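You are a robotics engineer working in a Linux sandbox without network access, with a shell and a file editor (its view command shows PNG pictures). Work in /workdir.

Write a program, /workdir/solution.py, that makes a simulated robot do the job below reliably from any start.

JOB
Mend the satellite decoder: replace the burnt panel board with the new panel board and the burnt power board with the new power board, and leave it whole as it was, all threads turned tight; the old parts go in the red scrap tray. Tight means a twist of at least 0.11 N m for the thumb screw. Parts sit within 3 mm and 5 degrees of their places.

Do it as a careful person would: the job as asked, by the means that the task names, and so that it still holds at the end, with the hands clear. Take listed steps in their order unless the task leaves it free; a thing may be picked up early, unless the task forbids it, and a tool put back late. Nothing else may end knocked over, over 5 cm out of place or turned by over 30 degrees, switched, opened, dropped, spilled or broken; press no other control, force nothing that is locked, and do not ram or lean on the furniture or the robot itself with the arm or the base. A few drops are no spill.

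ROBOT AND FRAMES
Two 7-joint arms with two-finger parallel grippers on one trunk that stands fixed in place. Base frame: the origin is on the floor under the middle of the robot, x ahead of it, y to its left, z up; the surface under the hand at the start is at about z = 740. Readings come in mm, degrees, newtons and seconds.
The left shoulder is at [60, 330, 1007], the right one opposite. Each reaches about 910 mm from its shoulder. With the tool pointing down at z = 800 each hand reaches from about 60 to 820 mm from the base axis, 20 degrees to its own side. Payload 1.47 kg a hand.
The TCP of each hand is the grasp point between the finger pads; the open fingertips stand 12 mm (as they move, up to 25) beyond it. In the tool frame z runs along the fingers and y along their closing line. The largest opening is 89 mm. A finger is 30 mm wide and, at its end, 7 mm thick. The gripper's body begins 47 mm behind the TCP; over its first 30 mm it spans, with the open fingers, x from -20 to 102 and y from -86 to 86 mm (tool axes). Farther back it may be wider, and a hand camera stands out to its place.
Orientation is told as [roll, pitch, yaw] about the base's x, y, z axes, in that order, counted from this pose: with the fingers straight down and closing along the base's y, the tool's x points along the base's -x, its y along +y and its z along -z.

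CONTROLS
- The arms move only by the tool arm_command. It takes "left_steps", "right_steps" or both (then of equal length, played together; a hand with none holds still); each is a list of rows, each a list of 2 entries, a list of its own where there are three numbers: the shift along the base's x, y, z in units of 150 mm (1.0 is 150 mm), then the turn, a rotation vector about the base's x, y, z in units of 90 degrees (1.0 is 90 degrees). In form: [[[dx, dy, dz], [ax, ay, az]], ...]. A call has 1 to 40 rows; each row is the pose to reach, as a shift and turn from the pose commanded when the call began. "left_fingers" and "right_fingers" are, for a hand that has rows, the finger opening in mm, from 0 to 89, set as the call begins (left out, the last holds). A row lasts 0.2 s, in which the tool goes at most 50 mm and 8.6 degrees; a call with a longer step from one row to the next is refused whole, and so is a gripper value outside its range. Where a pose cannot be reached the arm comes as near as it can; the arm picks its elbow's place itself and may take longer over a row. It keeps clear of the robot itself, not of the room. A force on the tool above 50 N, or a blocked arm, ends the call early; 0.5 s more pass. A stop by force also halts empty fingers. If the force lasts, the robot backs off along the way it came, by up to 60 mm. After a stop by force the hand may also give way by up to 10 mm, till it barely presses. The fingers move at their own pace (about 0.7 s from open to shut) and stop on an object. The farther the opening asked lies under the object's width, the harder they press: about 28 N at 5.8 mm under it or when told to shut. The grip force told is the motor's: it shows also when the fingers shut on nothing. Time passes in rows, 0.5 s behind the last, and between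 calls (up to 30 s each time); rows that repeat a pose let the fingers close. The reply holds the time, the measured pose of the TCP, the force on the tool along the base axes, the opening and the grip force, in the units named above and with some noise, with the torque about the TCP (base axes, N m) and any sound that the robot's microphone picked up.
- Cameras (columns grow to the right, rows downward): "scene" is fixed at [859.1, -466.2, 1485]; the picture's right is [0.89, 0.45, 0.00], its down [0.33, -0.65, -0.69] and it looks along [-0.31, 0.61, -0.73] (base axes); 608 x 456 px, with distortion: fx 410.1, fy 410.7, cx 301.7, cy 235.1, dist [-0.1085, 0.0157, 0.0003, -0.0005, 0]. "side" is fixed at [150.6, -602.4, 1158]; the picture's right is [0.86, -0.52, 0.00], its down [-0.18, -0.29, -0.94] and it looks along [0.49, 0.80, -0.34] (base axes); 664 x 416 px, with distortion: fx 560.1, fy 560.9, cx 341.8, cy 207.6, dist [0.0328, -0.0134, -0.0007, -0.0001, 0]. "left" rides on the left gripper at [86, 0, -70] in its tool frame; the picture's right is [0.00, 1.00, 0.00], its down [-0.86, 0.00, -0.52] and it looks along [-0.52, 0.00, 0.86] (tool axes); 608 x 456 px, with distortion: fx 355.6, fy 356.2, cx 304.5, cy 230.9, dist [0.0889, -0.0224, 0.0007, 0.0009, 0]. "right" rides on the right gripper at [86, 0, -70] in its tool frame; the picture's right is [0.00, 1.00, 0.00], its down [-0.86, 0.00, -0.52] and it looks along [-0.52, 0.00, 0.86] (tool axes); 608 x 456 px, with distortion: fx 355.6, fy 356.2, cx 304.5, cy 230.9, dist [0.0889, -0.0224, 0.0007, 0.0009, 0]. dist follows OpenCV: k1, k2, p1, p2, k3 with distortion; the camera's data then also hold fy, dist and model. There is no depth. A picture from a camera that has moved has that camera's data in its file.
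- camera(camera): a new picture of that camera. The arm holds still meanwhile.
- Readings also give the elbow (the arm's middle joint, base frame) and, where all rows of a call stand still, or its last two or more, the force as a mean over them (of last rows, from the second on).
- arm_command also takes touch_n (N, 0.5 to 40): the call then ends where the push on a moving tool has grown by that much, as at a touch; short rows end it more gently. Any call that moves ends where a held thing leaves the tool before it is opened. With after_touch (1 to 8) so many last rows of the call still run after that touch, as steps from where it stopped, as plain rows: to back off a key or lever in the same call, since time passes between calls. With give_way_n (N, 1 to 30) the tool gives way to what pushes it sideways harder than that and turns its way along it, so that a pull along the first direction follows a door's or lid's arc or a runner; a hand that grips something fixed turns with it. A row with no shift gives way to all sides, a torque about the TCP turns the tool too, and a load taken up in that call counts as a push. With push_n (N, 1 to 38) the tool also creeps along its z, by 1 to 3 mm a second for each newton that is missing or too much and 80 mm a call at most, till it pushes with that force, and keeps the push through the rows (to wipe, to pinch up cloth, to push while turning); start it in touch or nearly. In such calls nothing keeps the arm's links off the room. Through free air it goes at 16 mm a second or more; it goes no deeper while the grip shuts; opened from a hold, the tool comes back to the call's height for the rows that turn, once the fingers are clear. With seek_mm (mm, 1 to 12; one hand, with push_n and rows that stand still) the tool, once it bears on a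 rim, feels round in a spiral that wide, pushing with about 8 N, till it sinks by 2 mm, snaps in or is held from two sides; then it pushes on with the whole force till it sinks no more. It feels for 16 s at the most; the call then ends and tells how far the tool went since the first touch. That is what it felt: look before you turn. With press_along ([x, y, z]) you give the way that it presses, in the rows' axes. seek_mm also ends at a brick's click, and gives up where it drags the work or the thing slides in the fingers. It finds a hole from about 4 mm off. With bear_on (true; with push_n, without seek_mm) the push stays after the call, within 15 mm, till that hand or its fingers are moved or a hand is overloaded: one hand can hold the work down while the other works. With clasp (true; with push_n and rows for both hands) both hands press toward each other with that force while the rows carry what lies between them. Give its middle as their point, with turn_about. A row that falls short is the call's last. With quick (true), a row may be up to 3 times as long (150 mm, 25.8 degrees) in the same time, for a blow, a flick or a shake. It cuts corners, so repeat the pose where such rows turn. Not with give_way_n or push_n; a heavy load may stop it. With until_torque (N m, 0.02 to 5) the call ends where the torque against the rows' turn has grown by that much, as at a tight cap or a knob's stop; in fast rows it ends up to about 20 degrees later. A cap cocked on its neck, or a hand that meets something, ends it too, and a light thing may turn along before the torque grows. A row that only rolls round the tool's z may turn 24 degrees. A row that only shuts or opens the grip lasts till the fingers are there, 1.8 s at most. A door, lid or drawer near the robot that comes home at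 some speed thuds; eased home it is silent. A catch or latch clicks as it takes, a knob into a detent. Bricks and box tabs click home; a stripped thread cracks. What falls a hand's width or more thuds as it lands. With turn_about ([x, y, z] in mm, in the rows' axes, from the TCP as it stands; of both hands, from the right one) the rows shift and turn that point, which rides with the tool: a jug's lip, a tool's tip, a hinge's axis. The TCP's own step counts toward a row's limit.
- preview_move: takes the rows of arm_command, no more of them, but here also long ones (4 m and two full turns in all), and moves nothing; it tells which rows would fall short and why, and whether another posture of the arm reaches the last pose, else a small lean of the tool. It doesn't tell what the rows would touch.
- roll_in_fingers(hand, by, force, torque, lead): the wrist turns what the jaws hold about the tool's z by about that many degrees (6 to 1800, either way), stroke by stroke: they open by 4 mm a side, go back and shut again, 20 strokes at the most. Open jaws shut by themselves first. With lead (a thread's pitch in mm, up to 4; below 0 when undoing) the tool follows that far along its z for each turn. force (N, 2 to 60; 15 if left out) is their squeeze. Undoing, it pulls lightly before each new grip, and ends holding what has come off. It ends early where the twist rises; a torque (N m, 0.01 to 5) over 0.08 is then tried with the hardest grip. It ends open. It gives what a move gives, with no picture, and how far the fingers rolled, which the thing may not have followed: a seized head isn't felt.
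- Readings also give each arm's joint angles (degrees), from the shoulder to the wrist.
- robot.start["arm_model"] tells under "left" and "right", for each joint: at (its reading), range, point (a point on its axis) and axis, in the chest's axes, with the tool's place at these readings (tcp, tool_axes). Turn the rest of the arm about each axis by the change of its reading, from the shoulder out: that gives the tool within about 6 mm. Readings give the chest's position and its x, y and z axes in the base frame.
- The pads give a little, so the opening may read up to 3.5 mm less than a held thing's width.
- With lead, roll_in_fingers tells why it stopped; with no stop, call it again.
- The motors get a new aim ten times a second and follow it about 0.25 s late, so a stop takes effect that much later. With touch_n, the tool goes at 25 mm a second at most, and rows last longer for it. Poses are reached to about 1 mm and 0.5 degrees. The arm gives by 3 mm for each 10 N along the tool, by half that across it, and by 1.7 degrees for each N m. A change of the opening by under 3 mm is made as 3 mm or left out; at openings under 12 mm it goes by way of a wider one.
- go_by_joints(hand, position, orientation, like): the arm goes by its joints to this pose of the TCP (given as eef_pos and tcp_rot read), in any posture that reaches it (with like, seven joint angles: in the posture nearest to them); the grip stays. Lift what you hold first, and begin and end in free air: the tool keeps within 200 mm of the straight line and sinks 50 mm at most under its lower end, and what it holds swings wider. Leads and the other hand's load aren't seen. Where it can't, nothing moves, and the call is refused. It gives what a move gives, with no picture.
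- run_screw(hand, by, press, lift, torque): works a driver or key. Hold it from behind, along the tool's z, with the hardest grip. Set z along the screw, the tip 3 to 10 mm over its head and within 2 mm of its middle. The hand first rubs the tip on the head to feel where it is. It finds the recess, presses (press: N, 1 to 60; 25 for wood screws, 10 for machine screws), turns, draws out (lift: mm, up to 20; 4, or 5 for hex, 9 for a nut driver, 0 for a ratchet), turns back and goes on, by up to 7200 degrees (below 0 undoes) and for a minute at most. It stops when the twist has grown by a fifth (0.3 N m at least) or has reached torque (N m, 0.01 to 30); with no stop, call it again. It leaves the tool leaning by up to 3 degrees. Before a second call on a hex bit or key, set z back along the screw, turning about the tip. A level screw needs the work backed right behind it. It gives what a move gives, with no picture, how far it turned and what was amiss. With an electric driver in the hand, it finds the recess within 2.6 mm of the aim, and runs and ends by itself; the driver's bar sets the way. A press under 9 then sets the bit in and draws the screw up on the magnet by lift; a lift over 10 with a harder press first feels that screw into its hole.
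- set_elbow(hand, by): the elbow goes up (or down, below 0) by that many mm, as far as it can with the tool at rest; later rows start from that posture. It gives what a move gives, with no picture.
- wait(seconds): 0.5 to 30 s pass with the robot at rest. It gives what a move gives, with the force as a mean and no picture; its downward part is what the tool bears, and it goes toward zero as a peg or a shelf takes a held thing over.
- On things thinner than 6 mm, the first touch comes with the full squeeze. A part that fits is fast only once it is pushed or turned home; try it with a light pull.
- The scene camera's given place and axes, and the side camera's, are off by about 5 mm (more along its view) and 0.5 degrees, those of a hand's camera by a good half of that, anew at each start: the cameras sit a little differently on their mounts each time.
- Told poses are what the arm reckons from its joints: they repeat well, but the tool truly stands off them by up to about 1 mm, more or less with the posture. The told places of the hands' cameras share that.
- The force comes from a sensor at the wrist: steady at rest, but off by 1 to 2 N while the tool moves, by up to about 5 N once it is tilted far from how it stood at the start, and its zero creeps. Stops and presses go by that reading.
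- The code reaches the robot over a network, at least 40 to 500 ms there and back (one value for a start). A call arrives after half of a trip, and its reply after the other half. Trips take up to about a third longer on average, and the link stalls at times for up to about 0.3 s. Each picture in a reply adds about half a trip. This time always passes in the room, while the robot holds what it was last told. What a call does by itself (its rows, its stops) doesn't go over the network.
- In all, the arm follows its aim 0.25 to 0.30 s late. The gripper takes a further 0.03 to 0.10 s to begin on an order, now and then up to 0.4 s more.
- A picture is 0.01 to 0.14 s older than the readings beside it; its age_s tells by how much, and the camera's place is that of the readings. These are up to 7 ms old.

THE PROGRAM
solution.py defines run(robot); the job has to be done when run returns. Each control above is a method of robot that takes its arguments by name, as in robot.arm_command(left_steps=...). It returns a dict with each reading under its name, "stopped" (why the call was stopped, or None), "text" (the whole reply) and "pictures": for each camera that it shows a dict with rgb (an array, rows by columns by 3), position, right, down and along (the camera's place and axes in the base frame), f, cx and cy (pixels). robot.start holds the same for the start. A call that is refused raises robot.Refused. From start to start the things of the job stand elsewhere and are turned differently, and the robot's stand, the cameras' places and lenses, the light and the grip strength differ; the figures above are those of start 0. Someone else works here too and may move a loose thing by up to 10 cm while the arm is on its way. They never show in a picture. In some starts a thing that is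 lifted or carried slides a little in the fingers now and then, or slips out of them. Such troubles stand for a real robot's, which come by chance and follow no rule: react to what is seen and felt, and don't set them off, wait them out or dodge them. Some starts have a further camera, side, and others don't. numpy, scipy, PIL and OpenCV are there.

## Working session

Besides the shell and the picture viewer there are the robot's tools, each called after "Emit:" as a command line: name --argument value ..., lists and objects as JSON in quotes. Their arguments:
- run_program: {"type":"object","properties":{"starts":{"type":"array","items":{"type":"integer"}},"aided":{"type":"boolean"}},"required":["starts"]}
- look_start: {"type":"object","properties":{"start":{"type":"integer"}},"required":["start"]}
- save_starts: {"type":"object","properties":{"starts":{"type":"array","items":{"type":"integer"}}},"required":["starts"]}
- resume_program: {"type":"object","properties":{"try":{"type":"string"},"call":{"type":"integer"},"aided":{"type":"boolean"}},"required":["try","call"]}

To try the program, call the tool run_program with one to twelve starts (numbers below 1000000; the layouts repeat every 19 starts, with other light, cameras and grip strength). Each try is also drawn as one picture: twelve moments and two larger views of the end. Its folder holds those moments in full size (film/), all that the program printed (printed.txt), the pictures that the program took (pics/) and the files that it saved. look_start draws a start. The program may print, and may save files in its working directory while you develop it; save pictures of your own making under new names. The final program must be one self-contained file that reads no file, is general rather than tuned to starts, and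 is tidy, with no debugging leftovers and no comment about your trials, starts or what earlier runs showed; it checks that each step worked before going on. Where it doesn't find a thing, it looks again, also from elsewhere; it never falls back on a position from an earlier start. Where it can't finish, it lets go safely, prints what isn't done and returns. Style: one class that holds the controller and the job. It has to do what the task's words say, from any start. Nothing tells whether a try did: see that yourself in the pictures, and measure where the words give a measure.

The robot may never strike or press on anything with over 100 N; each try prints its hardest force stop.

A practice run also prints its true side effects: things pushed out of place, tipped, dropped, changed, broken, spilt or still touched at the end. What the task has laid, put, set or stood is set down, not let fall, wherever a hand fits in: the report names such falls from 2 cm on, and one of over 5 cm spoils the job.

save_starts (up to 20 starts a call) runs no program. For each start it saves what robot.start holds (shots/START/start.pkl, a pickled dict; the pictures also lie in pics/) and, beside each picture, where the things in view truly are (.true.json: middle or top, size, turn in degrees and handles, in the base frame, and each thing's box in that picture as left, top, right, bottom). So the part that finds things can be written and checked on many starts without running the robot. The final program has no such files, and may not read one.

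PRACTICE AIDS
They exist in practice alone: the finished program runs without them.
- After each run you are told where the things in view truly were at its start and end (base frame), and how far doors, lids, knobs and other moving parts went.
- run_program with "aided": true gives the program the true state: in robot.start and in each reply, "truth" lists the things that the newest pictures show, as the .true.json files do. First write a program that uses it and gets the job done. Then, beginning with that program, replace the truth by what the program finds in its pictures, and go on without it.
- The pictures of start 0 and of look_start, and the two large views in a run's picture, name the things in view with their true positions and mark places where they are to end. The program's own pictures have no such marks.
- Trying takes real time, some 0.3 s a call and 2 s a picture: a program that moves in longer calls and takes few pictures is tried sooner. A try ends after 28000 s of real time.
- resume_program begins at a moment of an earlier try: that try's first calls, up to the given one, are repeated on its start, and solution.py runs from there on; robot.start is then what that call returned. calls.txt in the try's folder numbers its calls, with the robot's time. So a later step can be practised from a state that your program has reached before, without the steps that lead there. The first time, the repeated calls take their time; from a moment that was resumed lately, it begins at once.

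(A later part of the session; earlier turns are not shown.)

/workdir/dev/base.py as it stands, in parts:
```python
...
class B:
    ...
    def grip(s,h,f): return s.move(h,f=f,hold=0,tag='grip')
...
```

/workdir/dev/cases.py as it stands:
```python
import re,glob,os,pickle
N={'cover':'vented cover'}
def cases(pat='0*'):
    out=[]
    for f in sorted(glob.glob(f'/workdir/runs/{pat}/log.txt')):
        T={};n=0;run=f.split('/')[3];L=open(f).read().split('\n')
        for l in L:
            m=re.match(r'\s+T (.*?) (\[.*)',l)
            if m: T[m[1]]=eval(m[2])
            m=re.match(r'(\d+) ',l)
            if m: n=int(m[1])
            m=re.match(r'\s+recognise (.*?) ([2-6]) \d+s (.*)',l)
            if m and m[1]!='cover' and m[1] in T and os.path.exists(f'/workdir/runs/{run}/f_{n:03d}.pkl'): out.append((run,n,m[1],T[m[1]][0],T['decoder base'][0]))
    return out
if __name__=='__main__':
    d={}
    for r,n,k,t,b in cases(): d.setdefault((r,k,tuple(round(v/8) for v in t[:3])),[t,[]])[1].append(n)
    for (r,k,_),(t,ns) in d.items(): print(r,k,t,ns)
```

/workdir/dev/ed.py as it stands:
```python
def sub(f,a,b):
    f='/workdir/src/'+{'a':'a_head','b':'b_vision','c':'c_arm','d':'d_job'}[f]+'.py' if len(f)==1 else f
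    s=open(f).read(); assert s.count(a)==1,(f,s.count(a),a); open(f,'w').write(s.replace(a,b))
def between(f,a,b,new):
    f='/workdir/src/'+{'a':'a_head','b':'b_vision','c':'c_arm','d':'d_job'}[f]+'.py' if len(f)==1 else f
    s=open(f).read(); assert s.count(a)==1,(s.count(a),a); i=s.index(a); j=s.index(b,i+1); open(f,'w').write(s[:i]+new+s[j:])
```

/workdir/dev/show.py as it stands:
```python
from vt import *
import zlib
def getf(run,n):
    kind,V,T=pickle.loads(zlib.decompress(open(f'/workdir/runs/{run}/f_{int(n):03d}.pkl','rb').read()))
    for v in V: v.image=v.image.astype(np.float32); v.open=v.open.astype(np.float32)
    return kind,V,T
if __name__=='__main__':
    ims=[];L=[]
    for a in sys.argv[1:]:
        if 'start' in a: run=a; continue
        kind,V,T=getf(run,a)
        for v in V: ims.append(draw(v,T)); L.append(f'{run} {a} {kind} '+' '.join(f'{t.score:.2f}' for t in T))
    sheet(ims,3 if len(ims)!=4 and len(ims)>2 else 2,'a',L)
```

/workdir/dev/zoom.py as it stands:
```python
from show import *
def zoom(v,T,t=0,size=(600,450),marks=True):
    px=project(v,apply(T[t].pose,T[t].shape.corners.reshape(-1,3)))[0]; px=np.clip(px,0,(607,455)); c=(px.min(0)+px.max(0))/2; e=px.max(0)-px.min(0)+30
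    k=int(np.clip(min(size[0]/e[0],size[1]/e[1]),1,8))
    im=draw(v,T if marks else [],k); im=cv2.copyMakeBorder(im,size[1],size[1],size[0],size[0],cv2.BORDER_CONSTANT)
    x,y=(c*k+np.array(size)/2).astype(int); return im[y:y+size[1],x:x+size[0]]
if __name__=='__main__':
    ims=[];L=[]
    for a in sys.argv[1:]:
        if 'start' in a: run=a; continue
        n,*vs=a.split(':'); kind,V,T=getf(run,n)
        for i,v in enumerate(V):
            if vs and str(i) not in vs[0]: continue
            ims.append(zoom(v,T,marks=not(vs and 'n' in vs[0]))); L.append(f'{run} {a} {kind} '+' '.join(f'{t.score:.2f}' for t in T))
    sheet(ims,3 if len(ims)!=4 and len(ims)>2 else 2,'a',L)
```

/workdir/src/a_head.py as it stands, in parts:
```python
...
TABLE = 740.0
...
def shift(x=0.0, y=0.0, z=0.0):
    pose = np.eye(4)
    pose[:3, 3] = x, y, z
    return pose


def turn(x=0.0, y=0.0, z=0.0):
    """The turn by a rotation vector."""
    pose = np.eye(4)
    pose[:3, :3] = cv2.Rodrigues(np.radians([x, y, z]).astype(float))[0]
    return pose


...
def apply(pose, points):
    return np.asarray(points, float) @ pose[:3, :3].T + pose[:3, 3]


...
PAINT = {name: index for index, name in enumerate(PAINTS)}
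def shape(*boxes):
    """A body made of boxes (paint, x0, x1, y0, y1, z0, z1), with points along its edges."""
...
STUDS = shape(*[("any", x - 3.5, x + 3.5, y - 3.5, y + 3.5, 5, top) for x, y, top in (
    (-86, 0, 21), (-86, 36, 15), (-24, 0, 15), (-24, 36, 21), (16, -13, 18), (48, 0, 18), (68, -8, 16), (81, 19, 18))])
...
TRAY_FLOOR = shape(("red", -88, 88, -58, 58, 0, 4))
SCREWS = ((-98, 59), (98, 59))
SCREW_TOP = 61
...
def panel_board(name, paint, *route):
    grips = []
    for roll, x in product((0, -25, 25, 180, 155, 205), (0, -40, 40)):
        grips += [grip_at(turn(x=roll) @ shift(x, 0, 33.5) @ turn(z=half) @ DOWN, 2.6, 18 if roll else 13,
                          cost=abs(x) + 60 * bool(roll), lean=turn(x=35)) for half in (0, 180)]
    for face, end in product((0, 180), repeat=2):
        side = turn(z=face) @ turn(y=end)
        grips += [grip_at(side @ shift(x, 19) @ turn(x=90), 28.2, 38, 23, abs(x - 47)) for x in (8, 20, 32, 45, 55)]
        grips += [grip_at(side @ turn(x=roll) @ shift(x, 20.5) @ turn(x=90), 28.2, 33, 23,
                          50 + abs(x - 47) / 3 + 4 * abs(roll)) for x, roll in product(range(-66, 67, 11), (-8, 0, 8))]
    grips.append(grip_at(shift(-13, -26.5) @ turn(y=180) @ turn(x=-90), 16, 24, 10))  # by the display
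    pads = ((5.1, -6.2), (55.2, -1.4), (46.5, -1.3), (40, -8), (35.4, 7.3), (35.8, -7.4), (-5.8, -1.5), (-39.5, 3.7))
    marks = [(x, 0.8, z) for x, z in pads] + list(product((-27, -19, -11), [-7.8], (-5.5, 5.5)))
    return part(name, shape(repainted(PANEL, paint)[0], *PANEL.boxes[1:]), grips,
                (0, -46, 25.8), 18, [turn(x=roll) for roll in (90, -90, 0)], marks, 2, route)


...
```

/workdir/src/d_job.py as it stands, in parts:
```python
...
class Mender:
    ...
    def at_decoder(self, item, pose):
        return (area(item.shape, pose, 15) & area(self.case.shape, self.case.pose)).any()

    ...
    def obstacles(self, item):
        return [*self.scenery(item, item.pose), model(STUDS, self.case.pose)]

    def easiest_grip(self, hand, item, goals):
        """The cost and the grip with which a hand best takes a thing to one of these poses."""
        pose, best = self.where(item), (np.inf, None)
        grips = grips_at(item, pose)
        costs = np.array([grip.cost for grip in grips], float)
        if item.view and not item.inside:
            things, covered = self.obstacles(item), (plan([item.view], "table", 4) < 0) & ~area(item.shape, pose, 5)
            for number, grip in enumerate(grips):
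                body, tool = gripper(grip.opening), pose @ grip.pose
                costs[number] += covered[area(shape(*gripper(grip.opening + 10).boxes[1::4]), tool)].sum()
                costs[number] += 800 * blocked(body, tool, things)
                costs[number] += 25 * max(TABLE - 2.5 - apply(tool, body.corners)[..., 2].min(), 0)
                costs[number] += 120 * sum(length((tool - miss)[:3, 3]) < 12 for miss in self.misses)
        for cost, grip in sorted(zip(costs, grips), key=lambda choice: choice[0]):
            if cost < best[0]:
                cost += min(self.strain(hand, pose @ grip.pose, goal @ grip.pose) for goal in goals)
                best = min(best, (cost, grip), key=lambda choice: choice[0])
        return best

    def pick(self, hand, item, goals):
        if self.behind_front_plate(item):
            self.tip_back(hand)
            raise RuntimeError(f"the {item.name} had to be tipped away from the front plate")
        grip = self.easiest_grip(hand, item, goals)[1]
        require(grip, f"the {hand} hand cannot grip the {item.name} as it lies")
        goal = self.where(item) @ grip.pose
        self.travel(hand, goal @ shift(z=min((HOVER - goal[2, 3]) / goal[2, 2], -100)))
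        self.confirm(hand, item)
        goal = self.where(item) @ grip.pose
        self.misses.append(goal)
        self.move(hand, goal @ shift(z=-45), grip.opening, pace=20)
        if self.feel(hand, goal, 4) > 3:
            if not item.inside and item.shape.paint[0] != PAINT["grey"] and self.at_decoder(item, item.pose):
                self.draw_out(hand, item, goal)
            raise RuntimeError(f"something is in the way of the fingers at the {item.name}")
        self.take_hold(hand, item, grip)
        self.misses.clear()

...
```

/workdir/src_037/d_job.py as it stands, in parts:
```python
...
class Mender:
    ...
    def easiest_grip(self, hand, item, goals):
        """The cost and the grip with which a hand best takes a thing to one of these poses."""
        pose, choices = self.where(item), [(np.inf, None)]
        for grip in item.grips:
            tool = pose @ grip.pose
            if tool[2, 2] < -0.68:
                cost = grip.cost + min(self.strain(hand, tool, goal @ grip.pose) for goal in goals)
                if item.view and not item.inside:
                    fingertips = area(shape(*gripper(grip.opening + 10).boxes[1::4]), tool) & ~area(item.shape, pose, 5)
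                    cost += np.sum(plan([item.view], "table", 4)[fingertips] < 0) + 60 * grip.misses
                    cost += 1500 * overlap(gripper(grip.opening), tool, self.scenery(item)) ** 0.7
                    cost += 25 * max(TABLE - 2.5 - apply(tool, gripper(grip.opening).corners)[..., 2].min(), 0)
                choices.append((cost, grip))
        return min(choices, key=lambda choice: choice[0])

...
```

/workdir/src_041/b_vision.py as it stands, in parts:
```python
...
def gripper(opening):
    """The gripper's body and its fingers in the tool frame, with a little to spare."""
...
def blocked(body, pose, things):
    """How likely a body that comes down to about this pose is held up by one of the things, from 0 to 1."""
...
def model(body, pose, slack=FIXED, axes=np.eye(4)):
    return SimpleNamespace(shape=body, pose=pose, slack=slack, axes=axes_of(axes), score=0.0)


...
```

```bash
cd /workdir && W=130 dev/lg 044_start75 230 290 'swing|look>|fit confirm|scrap tray|rise|clear_hands' | head -50
```

```text
 T burnt power board [(469, 38, 766, -90, 0)]
 T link plug [(475, -240, 745, -90, 21)]
 recognise new panel board 3 4s 0.98 0.08 [389.3 -19.1 761.9] yaw -90.4 tilt [ 9.6 -0.2]
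236 t620 tip_back>move l 418.2 4.1 813.9 | 0 0 180 F -0.6 -0.2 0.8 Tz -0.01 w 0.0 16 q 0 42 
237 t625 tip_back>feel l 418.7 4.6 774.1 | 0 0 -180 F -0.7 0.2 0.6 Tz -0.01 w 0.0 16 q 0 42 
238 t628 tip_back>feel l 403.9 3.2 773.7 | 0 1 180 F 1.0 0.3 1.7 Tz 0.0 w 0.0 17 q 0 44 
 T new panel board [(385, -19, 761, -90, 1)]
239 t629 tip_back>feel l 406.1 4.7 773.3 | 0 0 180 F -0.6 0.3 0.4 Tz -0.01 w 0.0 17 q 0 43 
 T new panel board [(385, -19, 761, -90, 0)]
240 t633 tip_back>feel l 406.7 3.9 804.8 | 0 0 180 F -0.7 0.1 0.4 Tz -0.01 w 0.0 16 q 1 43 
241 t635 tip_back>feel l 399.0 3.5 804.1 | 0 0 180 F -0.6 0.1 0.5 Tz -0.01 w 0.0 17 q 1 44 
242 t637 tip_back>feel l 401.3 4.3 799.3 | 0 0 180 F -0.4 0.5 1.4 Tz -0.01 w 0.0 17 q 1 44 TOUCH
 T new panel board [(385, -19, 761, -90, 2)]
243 t640 tip_back>move l 414.1 4.2 797.5 | 0 0 180 F -0.6 0.5 1.0 Tz -0.01 w 0.0 17 q 0 43 
 T new panel board [(391, -18, 762, -90, 26)]
!!!!! 243 RuntimeError('the new panel board had to be tipped away from the front plate')
===== draw the hands clear 243
 T new panel board [(391, -18, 761, -90, 29)]
===== fit the new panel board 248
 recognise new panel board 3 4s 1.15 0.41 [394.4 -18.2 760.1] yaw -90.3 tilt [-30.2 0. ]
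258 t675 pick>move l 434.0 -33.0 826.2 | -31 0 -90 F -0.7 0.3 0.1 Tz 0.01 w 12.8 0 q 0 119 
259 t678 pick>feel l 411.7 -32.7 787.7 | -31 0 -90 F -0.5 0.4 0.5 Tz 0.02 w 12.8 0 q 0 118 
260 t680 take_hold>set_fingers l 410.6 -32.8 788.1 | -31 0 -90 F -2.8 -0.5 2.7 Tz 0.04 w 2.4 20 q 1 119 
 T new panel board [(391, -18, 762, -90, 32)]
!!!!! 260 RuntimeError('the new panel board has to be laid down and gripped anew')
===== draw the hands clear 260
262 t683 carry>move l 412.0 -33.1 837.0 | -31 0 -90 F -0.5 0.5 0.3 Tz 0.04 w 2.4 20 q 0 120 
 T new panel board [(392, -18, 810, -90, 32)]
 T new panel board [(415, 244, 776, 179, 34)]
264 t692 set_down>lower l 399.6 259.1 779.4 | 35 0 180 F -0.5 0.7 0.5 Tz 0.04 w 2.4 20 q -35 -55 TOUCH
 T new panel board [(414, 242, 751, 179, 38)]
265 t693 let_go>set_fingers l 399.7 259.2 779.6 | 35 0 180 F -0.4 0.6 0.6 Tz 0.02 w 12.8 0 q -35 -55 
 T new panel board [(414, 243, 748, 179, 48)]
 T new panel board [(414, 248, 744, 178, 90)]
===== fit the new panel board 267
 recognise new panel board 3 2s 1.16 0.25 [414.5 247. 747.8] yaw 177.8 tilt [90. 0.]
 recognise decoder 1 1s 0.96 0.36 [451.2 -18.4 740.3] yaw -90.3 tilt [0.1 0.1]
279 t724 pick>move l 460.1 245.2 812.4 | 0 0 178 F -0.5 0.3 0.7 Tz -0.01 w 38.4 0 q -1 9 
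280 t727 pick>feel l 459.3 245.4 766.9 | 0 0 178 F -0.7 0.3 0.4 Tz 0.0 w 38.4 0 q -1 9 
281 t729 take_hold>set_fingers l 459.4 245.4 767.1 | 0 0 178 F -0.7 0.3 0.5 Tz -0.01 w 28.0 13 q -1 9 
 T new panel board [(414, 247, 744, 177, 90)]
282 t730 carry>move l 459.4 245.5 792.8 | 0 0 178 F -0.5 0.4 0.0 Tz -0.01 w 28.0 14 q -1 10 
 T new panel board [(414, 247, 770, 177, 90)]
283 t736 hand_over>carry l 388.0 203.9 790.6 | -45 0 -30 F -0.3 0.7 0.2 Tz 0.05 w 28.0 14 q -11 116 
 T new panel board [(420, 167, 775, -30, 45)]
284 t737 hand_over>set_fingers r 471.6 -392.4 1107.6 | 0 18 -45 F 1.1 0.5 -0.1 Tz 0.07 w 24.0 0 q 6 -148 
 T new panel board [(420, 167, 774, -30, 45)]
 fit hand_over 0.95 [421. 168.7 776.9] yaw -30.4 tilt [45. -0.4] moved [ 1.3 -0.8 0.1] [ 0. -0.5 0.1]
288 t747 hand_over>move r 402.2 137.1 814.7 | -45 0 150 F 1.0 0.7 0.0 Tz 0.06 w 24.0 0 q 1 94 
289 t749 hand_over>feel r 408.0 147.7 801.2 | -45 0 150 F 0.8 0.2 2.4 Tz 0.06 w 24.0 0 q 1 94 
```

```bash
cd /workdir && python build.py dev drop=burnt_panel:3,new_panel:3 last=8 seed=5 && cat dev/rep.py
```

```text
import sys,re,glob,numpy as np
N={'cover':'vented cover','decoder':'decoder base'}
for f in sorted(sum([glob.glob(f'/workdir/runs/{r}*/log.txt') if 'start' not in r else [f'/workdir/runs/{r}/log.txt'] for r in sys.argv[1:]],[]),key=lambda f:(f.split('_start')[0],int(f.split('_start')[1].split('/')[0]))):
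    T={};out=[]
    def rel(k):
        if k not in T: return '?'
        b=T['decoder base'][0]; a=np.radians(b[3]); R=np.array([[np.cos(a),np.sin(a)],[-np.sin(a),np.cos(a)]])
        return ' '.join('(%d %d z%d y%d t%s)'%(*R@(np.array(v[:2])-b[:2]),v[2]-740,(v[3]-b[3]+180)%360-180,v[4]) for v in T[k])
    pend=None
    for l in open(f):
        m=re.match(r'\s+T (.*?) (\[.*)',l)
        if m: T[m[1]]=eval(m[2])
        if l.startswith('DROP'): pend='DROP'
        if 'left the tool' in l and not pend: pend='SLIP'
        if l.startswith('Traceback'): out.append('CRASH')
        if l.startswith('!!!!!'):
            n=l.split()[1]; t=re.sub(r'^.*?\(.|.\)$','',l.strip())
            if pend:
                it=t.split('of the ')[-1]; out.append(f'\n     {n} {pend} {it} {rel(N.get(it,it))}'+(' scr '+rel('thumb screw') if it=='cover' else '')); pend=None
            else:
                for a,b in (('the ',''),('new panel board','NP'),('new power board','NW'),('burnt panel board','OP'),('burnt power board','OW'),('something is in way of fingers at','BLOCK'),(' has to be laid down and gripped anew',' LAY'),(' hand has no proper hold of',' NOHOLD'),(' is not where it was',' MOVED'),(' is nowhere to be seen',' UNSEEN')): t=t.replace(a,b)
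                out.append(f'{n} {t[:50]};')
    print(f.split('/')[3],open(f.replace('log.txt','printed.txt')).read()[:22].strip(),'|',*out)
```

Emit:
run_program --starts '[77,78,79,80,81,82,83,84]' --aided true

```text
start 77: the program ran to its end; ended at 755 s after 309 calls; force stops 0; side effects: none; picture: runs/045_start77/film.png
truly, at the start (base frame, mm): decoder base middle [468.0, 36.0, 763.0], turned -84.0 degrees; new power board middle [624.0, 410.0, 752.0], turned -3.0 degrees; new panel board middle [628.0, 250.0, 744.0], turned -86.0 degrees; vented cover middle [468.0, 36.0, 774.0], turned -84.0 degrees; thumb screw middle [514.0, 139.0, 789.0], turned -84.0 degrees; thumb screw middle [535.0, -55.0, 789.0], turned -84.0 degrees; red scrap tray top [650.0, -260.0, 744.0], turned -90.0 degrees; scrap tray middle [650.0, -260.0, 754.0], turned -90.0 degrees
truly, at the end (base frame, mm): decoder base middle [452.0, -20.0, 763.0], turned -90.0 degrees; new power board middle [624.0, 410.0, 752.0], turned -3.0 degrees; new panel board middle [401.0, -21.0, 765.0], turned -90.0 degrees; vented cover middle [628.0, -19.0, 764.0], turned -90.0 degrees; link plug middle [473.0, -239.0, 745.0], turned -90.0 degrees; thumb screw middle [684.0, 79.0, 779.0], turned -52.0 degrees; thumb screw middle [685.0, -117.0, 779.0], turned -49.0 degrees; burnt panel board middle [650.0, -240.0, 748.0], turned -90.0 degrees; burnt power board middle [468.0, 35.0, 766.0], turned -90.0 degrees; red scrap tray top [650.0, -260.0, 744.0], turned -90.0 degrees; decoder leaflet middle [861.0, 67.0, 873.0], turned -91.0 degrees; scrap tray middle [650.0, -260.0, 754.0], turned -90.0 degrees
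The decoder is mended.
clock 754.3 calls 309

start 78: the program ran to its end; ended at 720 s after 332 calls; force stops 0; side effects: none; picture: runs/045_start78/film.png
truly, at the start (base frame, mm): decoder base middle [513.0, 69.0, 763.0], turned -108.0 degrees; new power board middle [703.0, 297.0, 752.0], turned -31.0 degrees; new panel board middle [699.0, 139.0, 744.0], turned -148.0 degrees; vented cover middle [513.0, 69.0, 774.0], turned -108.0 degrees; thumb screw middle [598.0, 144.0, 789.0], turned -108.0 degrees; thumb screw middle [537.0, -42.0, 789.0], turned -108.0 degrees; red scrap tray top [650.0, -260.0, 744.0], turned -90.0 degrees; scrap tray middle [650.0, -260.0, 754.0], turned -90.0 degrees
truly, at the end (base frame, mm): decoder base middle [452.0, -26.0, 763.0], turned -90.0 degrees; new power board middle [703.0, 297.0, 752.0], turned -31.0 degrees; new panel board middle [401.0, -26.0, 765.0], turned -90.0 degrees; vented cover middle [626.0, -31.0, 764.0], turned -90.0 degrees; link plug middle [476.0, -239.0, 745.0], turned -91.0 degrees; thumb screw middle [683.0, 67.0, 779.0], turned -51.0 degrees; thumb screw middle [683.0, -129.0, 779.0], turned -49.0 degrees; burnt panel board middle [617.0, -281.0, 748.0], turned -89.0 degrees; burnt power board middle [469.0, 29.0, 766.0], turned -90.0 degrees; red scrap tray top [650.0, -260.0, 744.0], turned -90.0 degrees; scrap tray middle [650.0, -260.0, 754.0], turned -90.0 degrees; decoder leaflet middle [874.0, 50.0, 873.0], turned -90.0 degrees
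The decoder is mended.
clock 719.4 calls 332

start 79: the program ran to its end; ended at 769 s after 314 calls; force stops 0; side effects: none; picture: runs/045_start79/film.png
truly, at the start (base frame, mm): decoder base middle [556.0, -96.0, 763.0], turned -20.0 degrees; new power board middle [669.0, 104.0, 752.0], turned -152.0 degrees; new panel board middle [554.0, 94.0, 744.0], turned -135.0 degrees; vented cover middle [557.0, -96.0, 774.0], turned -20.0 degrees; thumb screw middle [484.0, -9.0, 789.0], turned -20.0 degrees; thumb screw middle [668.0, -75.0, 789.0], turned -20.0 degrees; red scrap tray top [700.0, -360.0, 744.0], turned -90.0 degrees; decoder leaflet middle [842.0, 68.0, 873.0], turned -89.0 degrees; scrap tray middle [700.0, -360.0, 754.0], turned -90.0 degrees
truly, at the end (base frame, mm): decoder base middle [394.0, -83.0, 763.0], turned -90.0 degrees; new power board middle [669.0, 104.0, 752.0], turned -152.0 degrees; new panel board middle [343.0, -83.0, 765.0], turned -90.0 degrees; vented cover middle [570.0, -82.0, 764.0], turned -90.0 degrees; link plug middle [473.0, -260.0, 745.0], turned -90.0 degrees; thumb screw middle [627.0, 16.0, 779.0], turned -52.0 degrees; thumb screw middle [627.0, -180.0, 779.0], turned -50.0 degrees; burnt panel board middle [669.0, -341.0, 748.0], turned -90.0 degrees; burnt power board middle [410.0, -27.0, 766.0], turned -90.0 degrees; red scrap tray top [700.0, -360.0, 744.0], turned -90.0 degrees; decoder leaflet middle [842.0, 68.0, 873.0], turned -89.0 degrees
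The decoder is mended.
clock 767.7 calls 314

start 80: the program ran to its end; ended at 891 s after 395 calls; force stops 0; side effects: none; picture: runs/045_start80/film.png
truly, at the start (base frame, mm): decoder base middle [546.0, 47.0, 763.0], turned -111.0 degrees; new power board middle [423.0, 366.0, 752.0], turned -24.0 degrees; new panel board middle [647.0, 348.0, 744.0], turned 20.0 degrees; vented cover middle [547.0, 46.0, 774.0], turned -111.0 degrees; thumb screw middle [635.0, 118.0, 789.0], turned -111.0 degrees; thumb screw middle [565.0, -65.0, 789.0], turned -111.0 degrees; red scrap tray top [700.0, -210.0, 744.0], turned -90.0 degrees; decoder leaflet middle [863.0, 143.0, 873.0], turned -95.0 degrees
truly, at the end (base frame, mm): decoder base middle [452.0, 18.0, 763.0], turned -90.0 degrees; new power board middle [423.0, 366.0, 752.0], turned -24.0 degrees; new panel board middle [401.0, 18.0, 765.0], turned -90.0 degrees; vented cover middle [628.0, 19.0, 764.0], turned -90.0 degrees; link plug middle [475.0, -238.0, 745.0], turned -90.0 degrees; thumb screw middle [683.0, 118.0, 779.0], turned -66.0 degrees; thumb screw middle [684.0, -78.0, 779.0], turned -51.0 degrees; burnt panel board middle [671.0, -191.0, 748.0], turned -90.0 degrees; burnt power board middle [468.0, 74.0, 766.0], turned -90.0 degrees; red scrap tray top [700.0, -210.0, 744.0], turned -90.0 degrees; decoder leaflet middle [863.0, 143.0, 873.0], turned -95.0 degrees; scrap tray middle [700.0, -210.0, 754.0], turned -90.0 degrees
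The decoder is mended.
clock 889.9 calls 395

start 81: the program ran to its end; ended at 554 s after 229 calls; force stops 0; side effects: none; picture: runs/045_start81/film.png
truly, at the start (base frame, mm): decoder base middle [567.0, 71.0, 763.0], turned -141.0 degrees; new power board middle [337.0, 193.0, 752.0], turned -149.0 degrees; new panel board middle [636.0, 350.0, 744.0], turned 27.0 degrees; vented cover middle [568.0, 70.0, 774.0], turned -141.0 degrees; thumb screw middle [680.0, 88.0, 789.0], turned -141.0 degrees; thumb screw middle [528.0, -36.0, 789.0], turned -141.0 degrees; red scrap tray top [650.0, -260.0, 744.0], turned -90.0 degrees; scrap tray middle [650.0, -260.0, 754.0], turned -90.0 degrees
truly, at the end (base frame, mm): decoder base middle [451.0, -19.0, 763.0], turned -90.0 degrees; new power board middle [337.0, 193.0, 752.0], turned -149.0 degrees; new panel board middle [400.0, -20.0, 765.0], turned -90.0 degrees; vented cover middle [626.0, -19.0, 764.0], turned -90.0 degrees; link plug middle [475.0, -238.0, 745.0], turned -90.0 degrees; thumb screw middle [682.0, 79.0, 779.0], turned -52.0 degrees; thumb screw middle [683.0, -117.0, 779.0], turned -49.0 degrees; burnt panel board middle [618.0, -240.0, 748.0], turned -90.0 degrees; burnt power board middle [467.0, 36.0, 766.0], turned -90.0 degrees; red scrap tray top [651.0, -259.0, 744.0], turned -90.0 degrees; decoder leaflet middle [864.0, 153.0, 873.0], turned -91.0 degrees; scrap tray middle [651.0, -259.0, 754.0], turned -90.0 degrees
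The decoder is mended.
clock 553.2 calls 229

start 82: the program ran to its end; ended at 1303 s after 450 calls; force stops 0; side effects: none; picture: runs/045_start82/film.png
truly, at the start (base frame, mm): decoder base middle [638.0, -5.0, 763.0], turned -77.0 degrees; new power board middle [419.0, 126.0, 752.0], turned 32.0 degrees; new panel board middle [613.0, 257.0, 744.0], turned 57.0 degrees; vented cover middle [638.0, -5.0, 774.0], turned -77.0 degrees; thumb screw middle [671.0, 104.0, 789.0], turned -77.0 degrees; thumb screw middle [716.0, -87.0, 789.0], turned -77.0 degrees; red scrap tray top [650.0, -260.0, 744.0], turned -90.0 degrees; scrap tray middle [650.0, -260.0, 754.0], turned -90.0 degrees
truly, at the end (base frame, mm): decoder base middle [452.0, -68.0, 763.0], turned -90.0 degrees; new power board middle [426.0, 126.0, 752.0], turned 31.0 degrees; new panel board middle [371.0, 119.0, 744.0], turned -76.0 degrees; vented cover middle [626.0, -28.0, 764.0], turned -90.0 degrees; link plug middle [491.0, -261.0, 745.0], turned -88.0 degrees; thumb screw middle [683.0, 69.0, 779.0], turned -55.0 degrees; thumb screw middle [681.0, -127.0, 779.0], turned -49.0 degrees; burnt panel board middle [620.0, -239.0, 748.0], turned -90.0 degrees; burnt power board middle [468.0, -12.0, 766.0], turned -90.0 degrees; red scrap tray top [651.0, -260.0, 744.0], turned -90.0 degrees; scrap tray middle [651.0, -260.0, 754.0], turned -90.0 degrees; control board middle [390.0, -645.0, 756.0], turned -90.0 degrees
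Not done: fit the new panel board
clock 1302.9 calls 450

start 83: the program ran to its end; ended at 543 s after 232 calls; force stops 0; side effects: none; picture: runs/045_start83/film.png
truly, at the start (base frame, mm): decoder base middle [576.0, 83.0, 763.0], turned -94.0 degrees; new power board middle [662.0, 350.0, 752.0], turned -29.0 degrees; new panel board middle [313.0, 256.0, 744.0], turned -28.0 degrees; vented cover middle [577.0, 83.0, 774.0], turned -94.0 degrees; thumb screw middle [640.0, 177.0, 789.0], turned -94.0 degrees; thumb screw middle [627.0, -19.0, 789.0], turned -94.0 degrees; red scrap tray top [650.0, -260.0, 744.0], turned -90.0 degrees; decoder leaflet middle [843.0, 115.0, 873.0], turned -86.0 degrees; scrap tray middle [650.0, -260.0, 754.0], turned -90.0 degrees
truly, at the end (base frame, mm): decoder base middle [452.0, -20.0, 763.0], turned -90.0 degrees; new power board middle [662.0, 350.0, 752.0], turned -29.0 degrees; new panel board middle [401.0, -20.0, 765.0], turned -90.0 degrees; vented cover middle [627.0, -20.0, 764.0], turned -90.0 degrees; link plug middle [449.0, -239.0, 745.0], turned -93.0 degrees; thumb screw middle [684.0, 78.0, 779.0], turned -52.0 degrees; thumb screw middle [683.0, -118.0, 779.0], turned -49.0 degrees; burnt panel board middle [649.0, -280.0, 748.0], turned -90.0 degrees; burnt power board middle [468.0, 36.0, 766.0], turned -90.0 degrees; red scrap tray top [650.0, -260.0, 744.0], turned -90.0 degrees; decoder leaflet middle [843.0, 115.0, 873.0], turned -86.0 degrees; scrap tray middle [650.0, -260.0, 754.0], turned -90.0 degrees
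The decoder is mended.
clock 542.6 calls 232

start 84: the program ran to its end; ended at 561 s after 234 calls; force stops 0; side effects: none; picture: runs/045_start84/film.png
truly, at the start (base frame, mm): decoder base middle [621.0, 140.0, 763.0], turned -124.0 degrees; new power board middle [423.0, 183.0, 752.0], turned 113.0 degrees; new panel board middle [679.0, 433.0, 744.0], turned 68.0 degrees; vented cover middle [622.0, 140.0, 774.0], turned -124.0 degrees; thumb screw middle [724.0, 190.0, 789.0], turned -124.0 degrees; thumb screw middle [615.0, 27.0, 789.0], turned -124.0 degrees; red scrap tray top [650.0, -210.0, 744.0], turned -90.0 degrees; scrap tray middle [650.0, -210.0, 754.0], turned -90.0 degrees
truly, at the end (base frame, mm): decoder base middle [450.0, -23.0, 763.0], turned -89.0 degrees; new power board middle [423.0, 183.0, 752.0], turned 113.0 degrees; new panel board middle [399.0, -24.0, 765.0], turned -89.0 degrees; vented cover middle [627.0, 16.0, 764.0], turned -90.0 degrees; link plug middle [474.0, -239.0, 745.0], turned -90.0 degrees; thumb screw middle [682.0, 115.0, 779.0], turned -51.0 degrees; thumb screw middle [684.0, -81.0, 779.0], turned -49.0 degrees; burnt panel board middle [649.0, -191.0, 748.0], turned -91.0 degrees; burnt power board middle [466.0, 33.0, 766.0], turned -89.0 degrees; red scrap tray top [650.0, -210.0, 744.0], turned -90.0 degrees; scrap tray middle [650.0, -210.0, 754.0], turned -90.0 degrees; decoder leaflet middle [867.0, 114.0, 873.0], turned -91.0 degrees
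The decoder is mended.
clock 560.0 calls 234
```

```bash
cd /workdir; python dev/rep.py 045
```

```text
045_start77 The decoder is mended. | 
     127 DROP burnt panel board (1 -121 z4 y10 t90) 
     150 DROP burnt panel board (9 -102 z4 y-4 t90) 171 BLOCK OP; 
     227 DROP new panel board (-180 -72 z4 y88 t90) 
     263 DROP new panel board (-28 -147 z4 y-9 t90)
045_start78 The decoder is mended. | 
     131 DROP burnt panel board (254 164 z8 y1 t90) 
     174 DROP new panel board (0 -52 z33 y1 t9) 190 NP LAY; 
     228 DROP new panel board (-181 -100 z4 y-21 t90) 246 left NOHOLD NP; 
     288 DROP new panel board (-173 -96 z4 y2 t90)
045_start79 The decoder is mended. | 
     130 DROP burnt panel board (244 177 z4 y-9 t90) 148 right NOHOLD OP; 
     209 DROP new panel board (-205 -48 z4 y18 t90) 
     232 DROP new panel board (-244 10 z4 y26 t90) 
     268 DROP new panel board (-56 -132 z4 y-5 t90)
045_start80 The decoder is mended. | 
     128 DROP burnt panel board (1 -63 z36 y2 t42) 149 BLOCK OP; 173 it found no way there; nothing moved; 
     198 DROP burnt panel board (276 -51 z4 y-32 t90) 
     221 DROP burnt panel board (266 -37 z4 y-24 t90) 
     277 DROP new panel board (-70 -135 z4 y0 t90) 
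     314 DROP new panel board (3 -101 z4 y7 t90) 
     346 DROP new panel board (-171 -67 z4 y38 t90)
045_start81 The decoder is mended. | 
     128 DROP burnt panel board (1 -14 z25 y0 t90) 
     177 DROP new panel board (-245 13 z5 y150 t90)
045_start82 Not done: fit the new | 
     130 DROP burnt panel board (118 -121 z4 y7 t90) 
     153 DROP burnt panel board (184 -35 z5 y-50 t90) 
     176 DROP burnt panel board (181 -14 z4 y-16 t90) 
     232 DROP new panel board (-88 -132 z4 y7 t90) 
     267 DROP new panel board (-205 -90 z8 y46 t90) 
     302 DROP new panel board (-186 -79 z6 y14 t84) 317 BLOCK NP; 333 BLOCK NP; 349 BLOCK NP; 365 BLOCK NP; 381 BLOCK NP; 397 BLOCK NP; 413 BLOCK NP; 429 BLOCK NP; 445 BLOCK NP;
045_start83 The decoder is mended. | 
     131 DROP burnt panel board (234 41 z4 y-5 t90) 
     186 DROP new panel board (-208 -79 z4 y73 t90)
045_start84 The decoder is mended. | 
     130 DROP burnt panel board (141 -133 z4 y2 t90) 
     188 DROP new panel board (-172 -121 z4 y-2 t90)
```

```bash
cd /workdir && W=140 dev/lg 045_start82 296 352 'swing|look>|scrap tray|rise|clear_hands' | head -50; cd dev; ls ../runs/045_start82/f_3[0-2]*; python zoom.py 045_start82 313
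```

```text
296 t723 hand_over>move l 394.7 250.5 855.4 | -45 0 -15 F 0.3 0.6 -0.1 Tz -0.02 w 38.1 0 q -29 126 
 T new panel board [(419, 168, 781, -15, 45)]
 T new panel board [(419, 168, 782, -15, 45)]
299 t735 call>drop r 355.4 113.5 843.0 | -11 0 108 F 0.3 0.0 0.0 Tz 0.0 w 2.4 24 q 41 -19 
 T new panel board [(359, 114, 809, -72, 11)]
300 t736 call>drop r 355.8 113.3 842.8 | -11 0 108 F 0.2 -0.2 -0.2 Tz 0.01 w 12.9 0 q 41 -19 
 T new power board [(421, 126, 752, 31, 0)]
 T new panel board [(372, 118, 746, -76, 84)]
301 t738 call>drop r 355.6 113.2 873.0 | -11 0 108 F -0.1 -0.1 -0.1 Tz 0.0 w 12.9 0 q 42 -21 
302 t739 call>drop r 355.6 113.3 872.9 | -11 0 108 F -0.2 -0.3 -0.1 Tz 0.01 w 0.0 23 q 42 -21 
DROP 302 new panel board 9 13
!!!!! 302 RuntimeError('the right hand has no proper hold of the new panel board')
===== draw the hands clear 302
===== fit the new panel board 306
 recognise new panel board 3 5s 1.18 0.42 [371.9 118. 743.1] yaw -76.3 tilt [-84.4 0.1]
 fit confirm 1.00 [371.7 118.1 742.8] yaw -76.2 tilt [-84.1 -0.3] moved [-0.2 0.3 -0.2] [ 0.3 -0.1 -0.5]
 fit confirm 1.00 [371.7 118.1 742.8] yaw -76.3 tilt [-84.1 -0.3] moved [-0. 0. -0.] [-0. 0.1 -0. ]
316 t771 pick>move l 354.0 160.8 806.2 | 6 0 -76 F 0.2 1.0 -0.5 Tz -0.01 w 38.1 0 q 0 143 
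317 t775 pick>feel l 359.0 161.5 766.6 | 6 0 -77 F -0.6 1.0 0.8 Tz -0.02 w 38.1 0 q -1 145 TOUCH
!!!!! 317 RuntimeError('something is in the way of the fingers at the new panel board')
===== draw the hands clear 317
===== fit the new panel board 322
 recognise new panel board 3 6s 1.17 0.42 [371.9 118.1 742.5] yaw -76.3 tilt [-84. 0.1]
 fit confirm 0.99 [371.7 117.8 741.8] yaw -76.2 tilt [-84.5 -0.3] moved [ 0.2 0.6 -0.4] [-0.5 -0.1 -0.5]
 fit confirm 1.00 [371.6 117.7 742. ] yaw -76.3 tilt [-84.5 -0.3] moved [ 0.1 -0.2 -0.1] [-0. 0.1 -0.1]
332 t834 pick>move l 366.6 151.2 807.1 | -3 -1 -77 F -0.1 1.3 0.1 Tz 0.0 w 32.7 0 q 2 129 
333 t837 pick>feel l 365.4 150.1 765.6 | -2 0 -76 F -0.7 1.3 1.0 Tz 0.01 w 32.7 0 q 2 130 TOUCH
!!!!! 333 RuntimeError('something is in the way of the fingers at the new panel board')
===== draw the hands clear 333
===== fit the new panel board 338
 recognise new panel board 3 6s 1.18 0.43 [371.9 118. 743. ] yaw -76.3 tilt [-83.8 0.1]
 fit confirm 1.00 [371.7 118.1 742.9] yaw -76.2 tilt [-83.9 -0.3] moved [-0.2 0.2 -0.2] [-0.1 -0.1 -0.5]
 fit confirm 1.00 [371.7 118. 742.8] yaw -76.3 tilt [-83.9 -0.3] moved [ 0.1 0. -0.1] [-0. 0.1 -0. ]
348 t898 pick>move l 349.0 180.9 807.3 | 6 0 -76 F -0.1 0.7 0.3 Tz -0.01 w 32.7 0 q 0 140 
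349 t902 pick>feel l 353.7 181.0 766.8 | 6 0 -77 F -0.1 0.8 1.1 Tz -0.01 w 32.7 0 q 1 143 TOUCH
!!!!! 349 RuntimeError('something is in the way of the fingers at the new panel board')
===== draw the hands clear 349
../runs/045_start82/f_313.pkl
../runs/045_start82/f_315.pkl
../runs/045_start82/f_329.pkl
```

View /workdir/v/a.png

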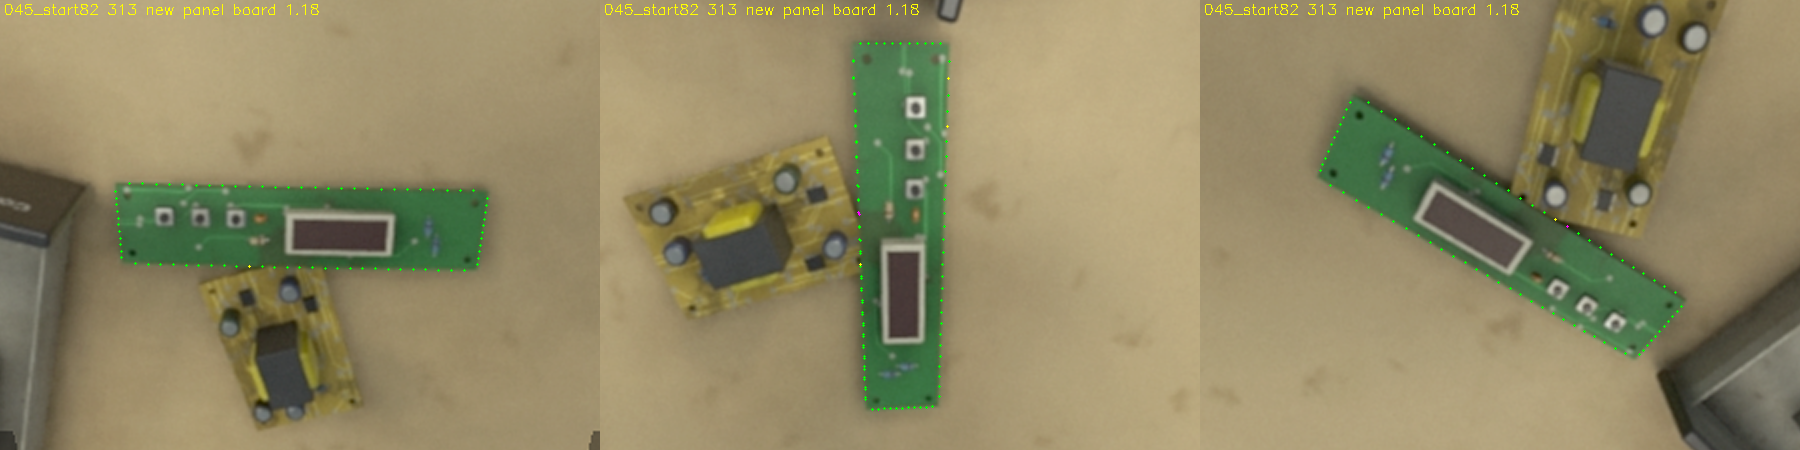

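```bash
cd /workdir && cat > /tmp/e.py <<'E'
from ed import *
sub('d','''                costs[number] += 25 * max(TABLE - 2.5 - apply(tool, body.corners)[..., 2].min(), 0)
''','')
sub('d','''                body, tool = gripper(grip.opening), pose @ grip.pose
''','''                tool = pose @ grip.pose
''')
sub('d','800 * blocked(body, tool, things)','800 * blocked(gripper(grip.opening), tool, things)')
sub('d','model(STUDS, self.case.pose)]','model(STUDS, self.case.pose), model(TOO_LOW, shift(z=TABLE))]')
sub('d',''' and item.shape.paint[0] != PAINT["grey"] and self.at_decoder(item, item.pose):''',''' and item.shape.paint[0] != PAINT["grey"]:''')
sub('a','''SCREWS = (''','''TOO_LOW = shape(("any", 0, 1000, -1000, 1000, -50, 2))  # fingertips get no hold this near to the table
SCREWS = (''')
E
PYTHONPATH=$PYTHONPATH:/workdir/dev python /tmp/e.py; W=140 dev/lg 045_start78 232 247 'swing|look>|scrap tray|rise|clear_hands' | head -20;  W=140 dev/lg 045_start79 135 149 'swing|look>|scrap tray|rise|clear_hands' | head -20; W=140 dev/lg 045_start77 155 195 'swing|look>|scrap tray|rise|clear_hands' | head -30; cat dev/t32.py
```

```text
===== fit the new panel board 232
 recognise new panel board 3 4s 1.12 0.22 [351.1 154.2 747.8] yaw -111.2 tilt [90. 0.]
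 recognise decoder 1 1s 0.99 0.32 [450.1 -27.3 740. ] yaw -90.3 tilt [-0. -0.]
 fit confirm 1.00 [351.4 154.7 748.3] yaw -111.2 tilt [90.6 -0.1] moved [-0.6 0.5 -0.1] [0.6 0. 0.1]
 fit confirm 1.00 [351.4 154.6 748.4] yaw -111.2 tilt [90.6 -0.1] moved [ 0.1 0. -0. ] [-0. -0. 0.]
244 t551 pick>move l 366.7 196.7 812.6 | 0 0 -111 F 0.5 0.2 0.0 Tz 0.01 w 38.1 0 q 1 92 
 T new panel board [(424, 168, 744, -108, 90)]
245 t554 pick>feel l 367.6 196.4 767.0 | 1 0 -111 F 0.5 0.0 0.2 Tz 0.01 w 38.1 0 q 1 92 
 T new panel board [(443, 172, 744, -108, 90)]
246 t555 take_hold>set_fingers l 367.6 196.4 767.0 | 1 0 -111 F 0.3 0.0 0.1 Tz 0.01 w 22.8 0 q 1 92 
!!!!! 246 RuntimeError('the left hand has no proper hold of the new panel board')
===== draw the hands clear 246
 recognise burnt panel board 3 6s 0.93 0.29 [ 571.8 -327.7 747.8] yaw -98.8 tilt [90. -0.]
 fit confirm 0.78 [ 572. -327.1 749.5] yaw -99.0 tilt [90. -0.] moved [-0.6 1.7 -0.1] [-0. -0.2 0.1]
 fit confirm 0.86 [ 572. -327. 749.6] yaw -98.9 tilt [90. -0.1] moved [-0.1 0.1 0.1] [-0. 0. 0.]
146 t392 pick>move r 578.9 -282.3 813.3 | 0 0 -99 F -0.1 -0.4 0.0 Tz 0.0 w 37.7 0 q 1 -75 
 T burnt panel board [(518, -340, 744, -102, 90)]
147 t396 pick>feel r 579.3 -282.2 768.9 | 0 0 -99 F -0.2 -0.4 0.1 Tz -0.01 w 37.7 0 q 1 -75 
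 T burnt panel board [(492, -345, 744, -103, 90)]
148 t397 take_hold>set_fingers r 579.3 -282.2 769.0 | 0 0 -99 F -0.3 -0.6 0.0 Tz -0.01 w 22.8 0 q 1 -75 
!!!!! 148 RuntimeError('the right hand has no proper hold of the burnt panel board')
===== draw the hands clear 148
 recognise burnt panel board 3 5s 1.26 0.49 [350.7 -30. 740.8] yaw -94.1 tilt [-90. 0.]
 fit confirm 1.00 [350.6 -30. 741.6] yaw -94.2 tilt [-90.4 -0.3] moved [-0.1 -0.8 -0.2] [-0.4 0. -0.4]
 fit confirm 1.00 [350.5 -29.9 741.6] yaw -94.2 tilt [-90.4 -0.3] moved [-0.1 -0.1 -0. ] [-0. 0.1 -0. ]
166 t428 pick>move r 351.6 -16.1 813.3 | 0 0 -95 F 0.1 -0.3 -0.6 Tz 0.0 w 23.6 0 q 1 -39 
167 t430 pick>feel r 352.0 -16.2 804.2 | 0 0 -95 F -0.1 -0.5 -0.2 Tz 0.0 w 23.6 0 q 1 -38 TOUCH
168 t450 draw_out>move r 352.5 -16.5 817.9 | -1 -1 -94 F -0.2 -0.4 -0.4 Tz 0.0 w 23.6 0 q 2 -39 
169 t452 draw_out>move r 350.6 -30.0 819.0 | 0 0 -94 F 0.1 -0.3 -0.6 Tz 0.0 w 0.0 24 q 1 -40 
170 t457 draw_out>lower r 350.1 -30.0 772.8 | 0 0 -94 F 0.0 -0.6 -0.3 Tz 0.01 w 0.0 23 q 1 -39 TOUCH
 T burnt panel board [(351, -30, 744, -94, 90)]
171 t459 pick>draw_out r 336.4 -29.0 773.0 | 0 0 -94 F 1.4 -0.5 3.0 Tz 0.0 w 0.0 23 q 2 -37 
 T burnt panel board [(337, -29, 744, -94, 90)]
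!!!!! 171 RuntimeError('something is in the way of the fingers at the burnt panel board')
===== draw the hands clear 171
 T burnt panel board [(333, -29, 744, -94, 90)]
===== put the burnt panel board in the tray 176
 recognise burnt panel board 3 4s 1.22 0.44 [332.9 -28.7 740.8] yaw -94.0 tilt [-90. 0.]
 fit confirm 1.00 [333.1 -28.7 741.7] yaw -94.1 tilt [-91.2 -0.2] moved [-0. -0.9 0.2] [-1.2 0. -0.2]
 fit confirm 1.00 [333.1 -28.4 741.8] yaw -94.1 tilt [-91.2 -0.2] moved [-0.3 -0.1 -0. ] [ 0. 0.1 -0. ]
188 t495 pick>move r 335.5 -15.5 812.4 | -1 0 -94 F 0.0 -0.8 0.1 Tz 0.0 w 23.6 0 q 7 -37 
189 t498 pick>feel r 334.9 -15.7 768.8 | -1 0 -94 F -0.1 -0.6 0.2 Tz 0.0 w 23.6 0 q 1 -39 
190 t500 take_hold>set_fingers r 334.9 -15.7 769.0 | -1 0 -94 F 0.1 -0.6 0.0 Tz 0.0 w 13.9 17 q 1 -39 
191 t502 carry>move r 334.7 -15.8 824.3 | -1 0 -94 F 0.1 -0.6 -0.5 Tz 0.0 w 13.9 16 q 2 -39 
 T burnt panel board [(333, -29, 800, -94, 90)]
192 t507 scrap>carry r 650.0 -227.1 804.9 | 0 0 -90 F -0.2 -0.7 -0.2 Tz 0.01 w 13.9 16 q -10 -85 
 T burnt panel board [(650, -240, 781, -90, 89)]
194 t510 set_down>lower r 650.3 -226.3 773.3 | 0 0 -90 F -0.2 -0.9 -0.2 Tz 0.0 w 13.9 15 q -9 -85 TOUCH
 T burnt panel board [(650, -240, 749, -90, 89)]
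195 t512 let_go>set_fingers r 650.5 -226.3 773.4 | 0 0 -90 F -0.3 -0.9 0.3 Tz 0.01 w 24.4 0 q -9 -85 
 T burnt panel board [(650, -240, 748, -90, 90)]
import sys; sys.path.insert(0,'/workdir')
from t9 import getf,time,desc
from cases import cases
from solution import *
import pickle,zlib,glob
def mender(run,n):
    f=max((int(x.split('_')[-1][:-4]),x) for x in glob.glob(f'/workdir/runs/{run}/state_*.pkl') if int(x.split('_')[-1][:-4])<=n)[1]
    st=pickle.loads(zlib.decompress(open(f,'rb').read()))
    m=Mender(SimpleNamespace(start=pickle.load(open('/workdir/shots/0/start.pkl','rb'))))
    for k in ('reading','arms','home','clutter','mounts','gains'): setattr(m,k,st[k])
    for a,b in zip(m.parts,st['parts']):
        for k in ('pose','view','inside','in_hand'): setattr(a,k,getattr(b,k))
    p=m.cover.pose; m.set_inside(m.cover,m.cover.inside); m.cover.pose=p
    return m
if __name__=='__main__':
  seen=set()
  for r,n,k,t,b in cases():
    if len(sys.argv)>1 and not any(a in f'{r}:{n}' for a in sys.argv[1:]): continue
    key=(r,k,tuple(round(v/10) for v in t[:3]))
    if key in seen: continue
    _,V,T=getf(r,n); m=mender(r,n); it=next(p for p in m.parts if p.name==k)
    if length(middle_of(it,T[0].pose)-t[:3])>9: continue
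    seen.add(key)
    it.pose,it.view=T[0].pose,V[-1]; t0=time.time()
    c,g=m.easiest_grip('left' if 'new' in k else 'right',it,[it.pose]); rel=inverse(m.case.pose)@it.pose
    if g is None: print(r,n,k[:9],'NONE'); continue
    S=m.obstacles(it); B=np.array([blocked(gripper(q.opening),it.pose@q.pose,S) for q in grips_at(it,it.pose)])
    print(r,n,k[:9],rel[:3,3].round(),f't{t[4]} cost {c:.0f} blk {blocked(gripper(g.opening),it.pose@g.pose,S):.2f} free {(B<.3).sum()}/{len(B)} w{g.width} o{g.opening}',g.pose[:3,3].round(),f'{time.time()-t0:.1f}s')
```

```bash
cd /workdir && cat > /tmp/e.py <<'E'
from ed import *
sub('a','shift(-13, -26.5) @ turn(y=180) @ turn(x=-90), 16, 24, 10))','shift(-13, -25.7) @ turn(y=180) @ turn(x=-90), 14, 22, 8))')
E
PYTHONPATH=$PYTHONPATH:/workdir/dev python /tmp/e.py; python build.py dev resume=045_start82:306 last=8 troubles=6
```

```text
(no output)
```

Emit:
resume_program --try "045_start82" --call 306 --aided true

```text
start 82: the program ran to its end; ended at 849 s after 50 calls; force stops 0; side effects: none; picture: runs/046_start82/film.png
truly, at the start (base frame, mm): decoder base middle [638.0, -5.0, 763.0], turned -77.0 degrees; new power board middle [419.0, 126.0, 752.0], turned 32.0 degrees; new panel board middle [613.0, 257.0, 744.0], turned 57.0 degrees; vented cover middle [638.0, -5.0, 774.0], turned -77.0 degrees; thumb screw middle [671.0, 104.0, 789.0], turned -77.0 degrees; thumb screw middle [716.0, -87.0, 789.0], turned -77.0 degrees; red scrap tray top [650.0, -260.0, 744.0], turned -90.0 degrees; scrap tray middle [650.0, -260.0, 754.0], turned -90.0 degrees
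truly, at the end (base frame, mm): decoder base middle [452.0, -68.0, 763.0], turned -90.0 degrees; new power board middle [422.0, 126.0, 752.0], turned 31.0 degrees; new panel board middle [400.0, -68.0, 765.0], turned -90.0 degrees; vented cover middle [626.0, -28.0, 764.0], turned -90.0 degrees; link plug middle [491.0, -261.0, 745.0], turned -88.0 degrees; thumb screw middle [683.0, 69.0, 779.0], turned -55.0 degrees; thumb screw middle [681.0, -127.0, 779.0], turned -49.0 degrees; burnt panel board middle [620.0, -239.0, 748.0], turned -90.0 degrees; burnt power board middle [468.0, -12.0, 766.0], turned -90.0 degrees; red scrap tray top [651.0, -260.0, 744.0], turned -90.0 degrees; scrap tray middle [651.0, -260.0, 754.0], turned -90.0 degrees; decoder leaflet middle [867.0, 88.0, 873.0], turned -92.0 degrees
The decoder is mended.
clock 847.6 calls 356
```

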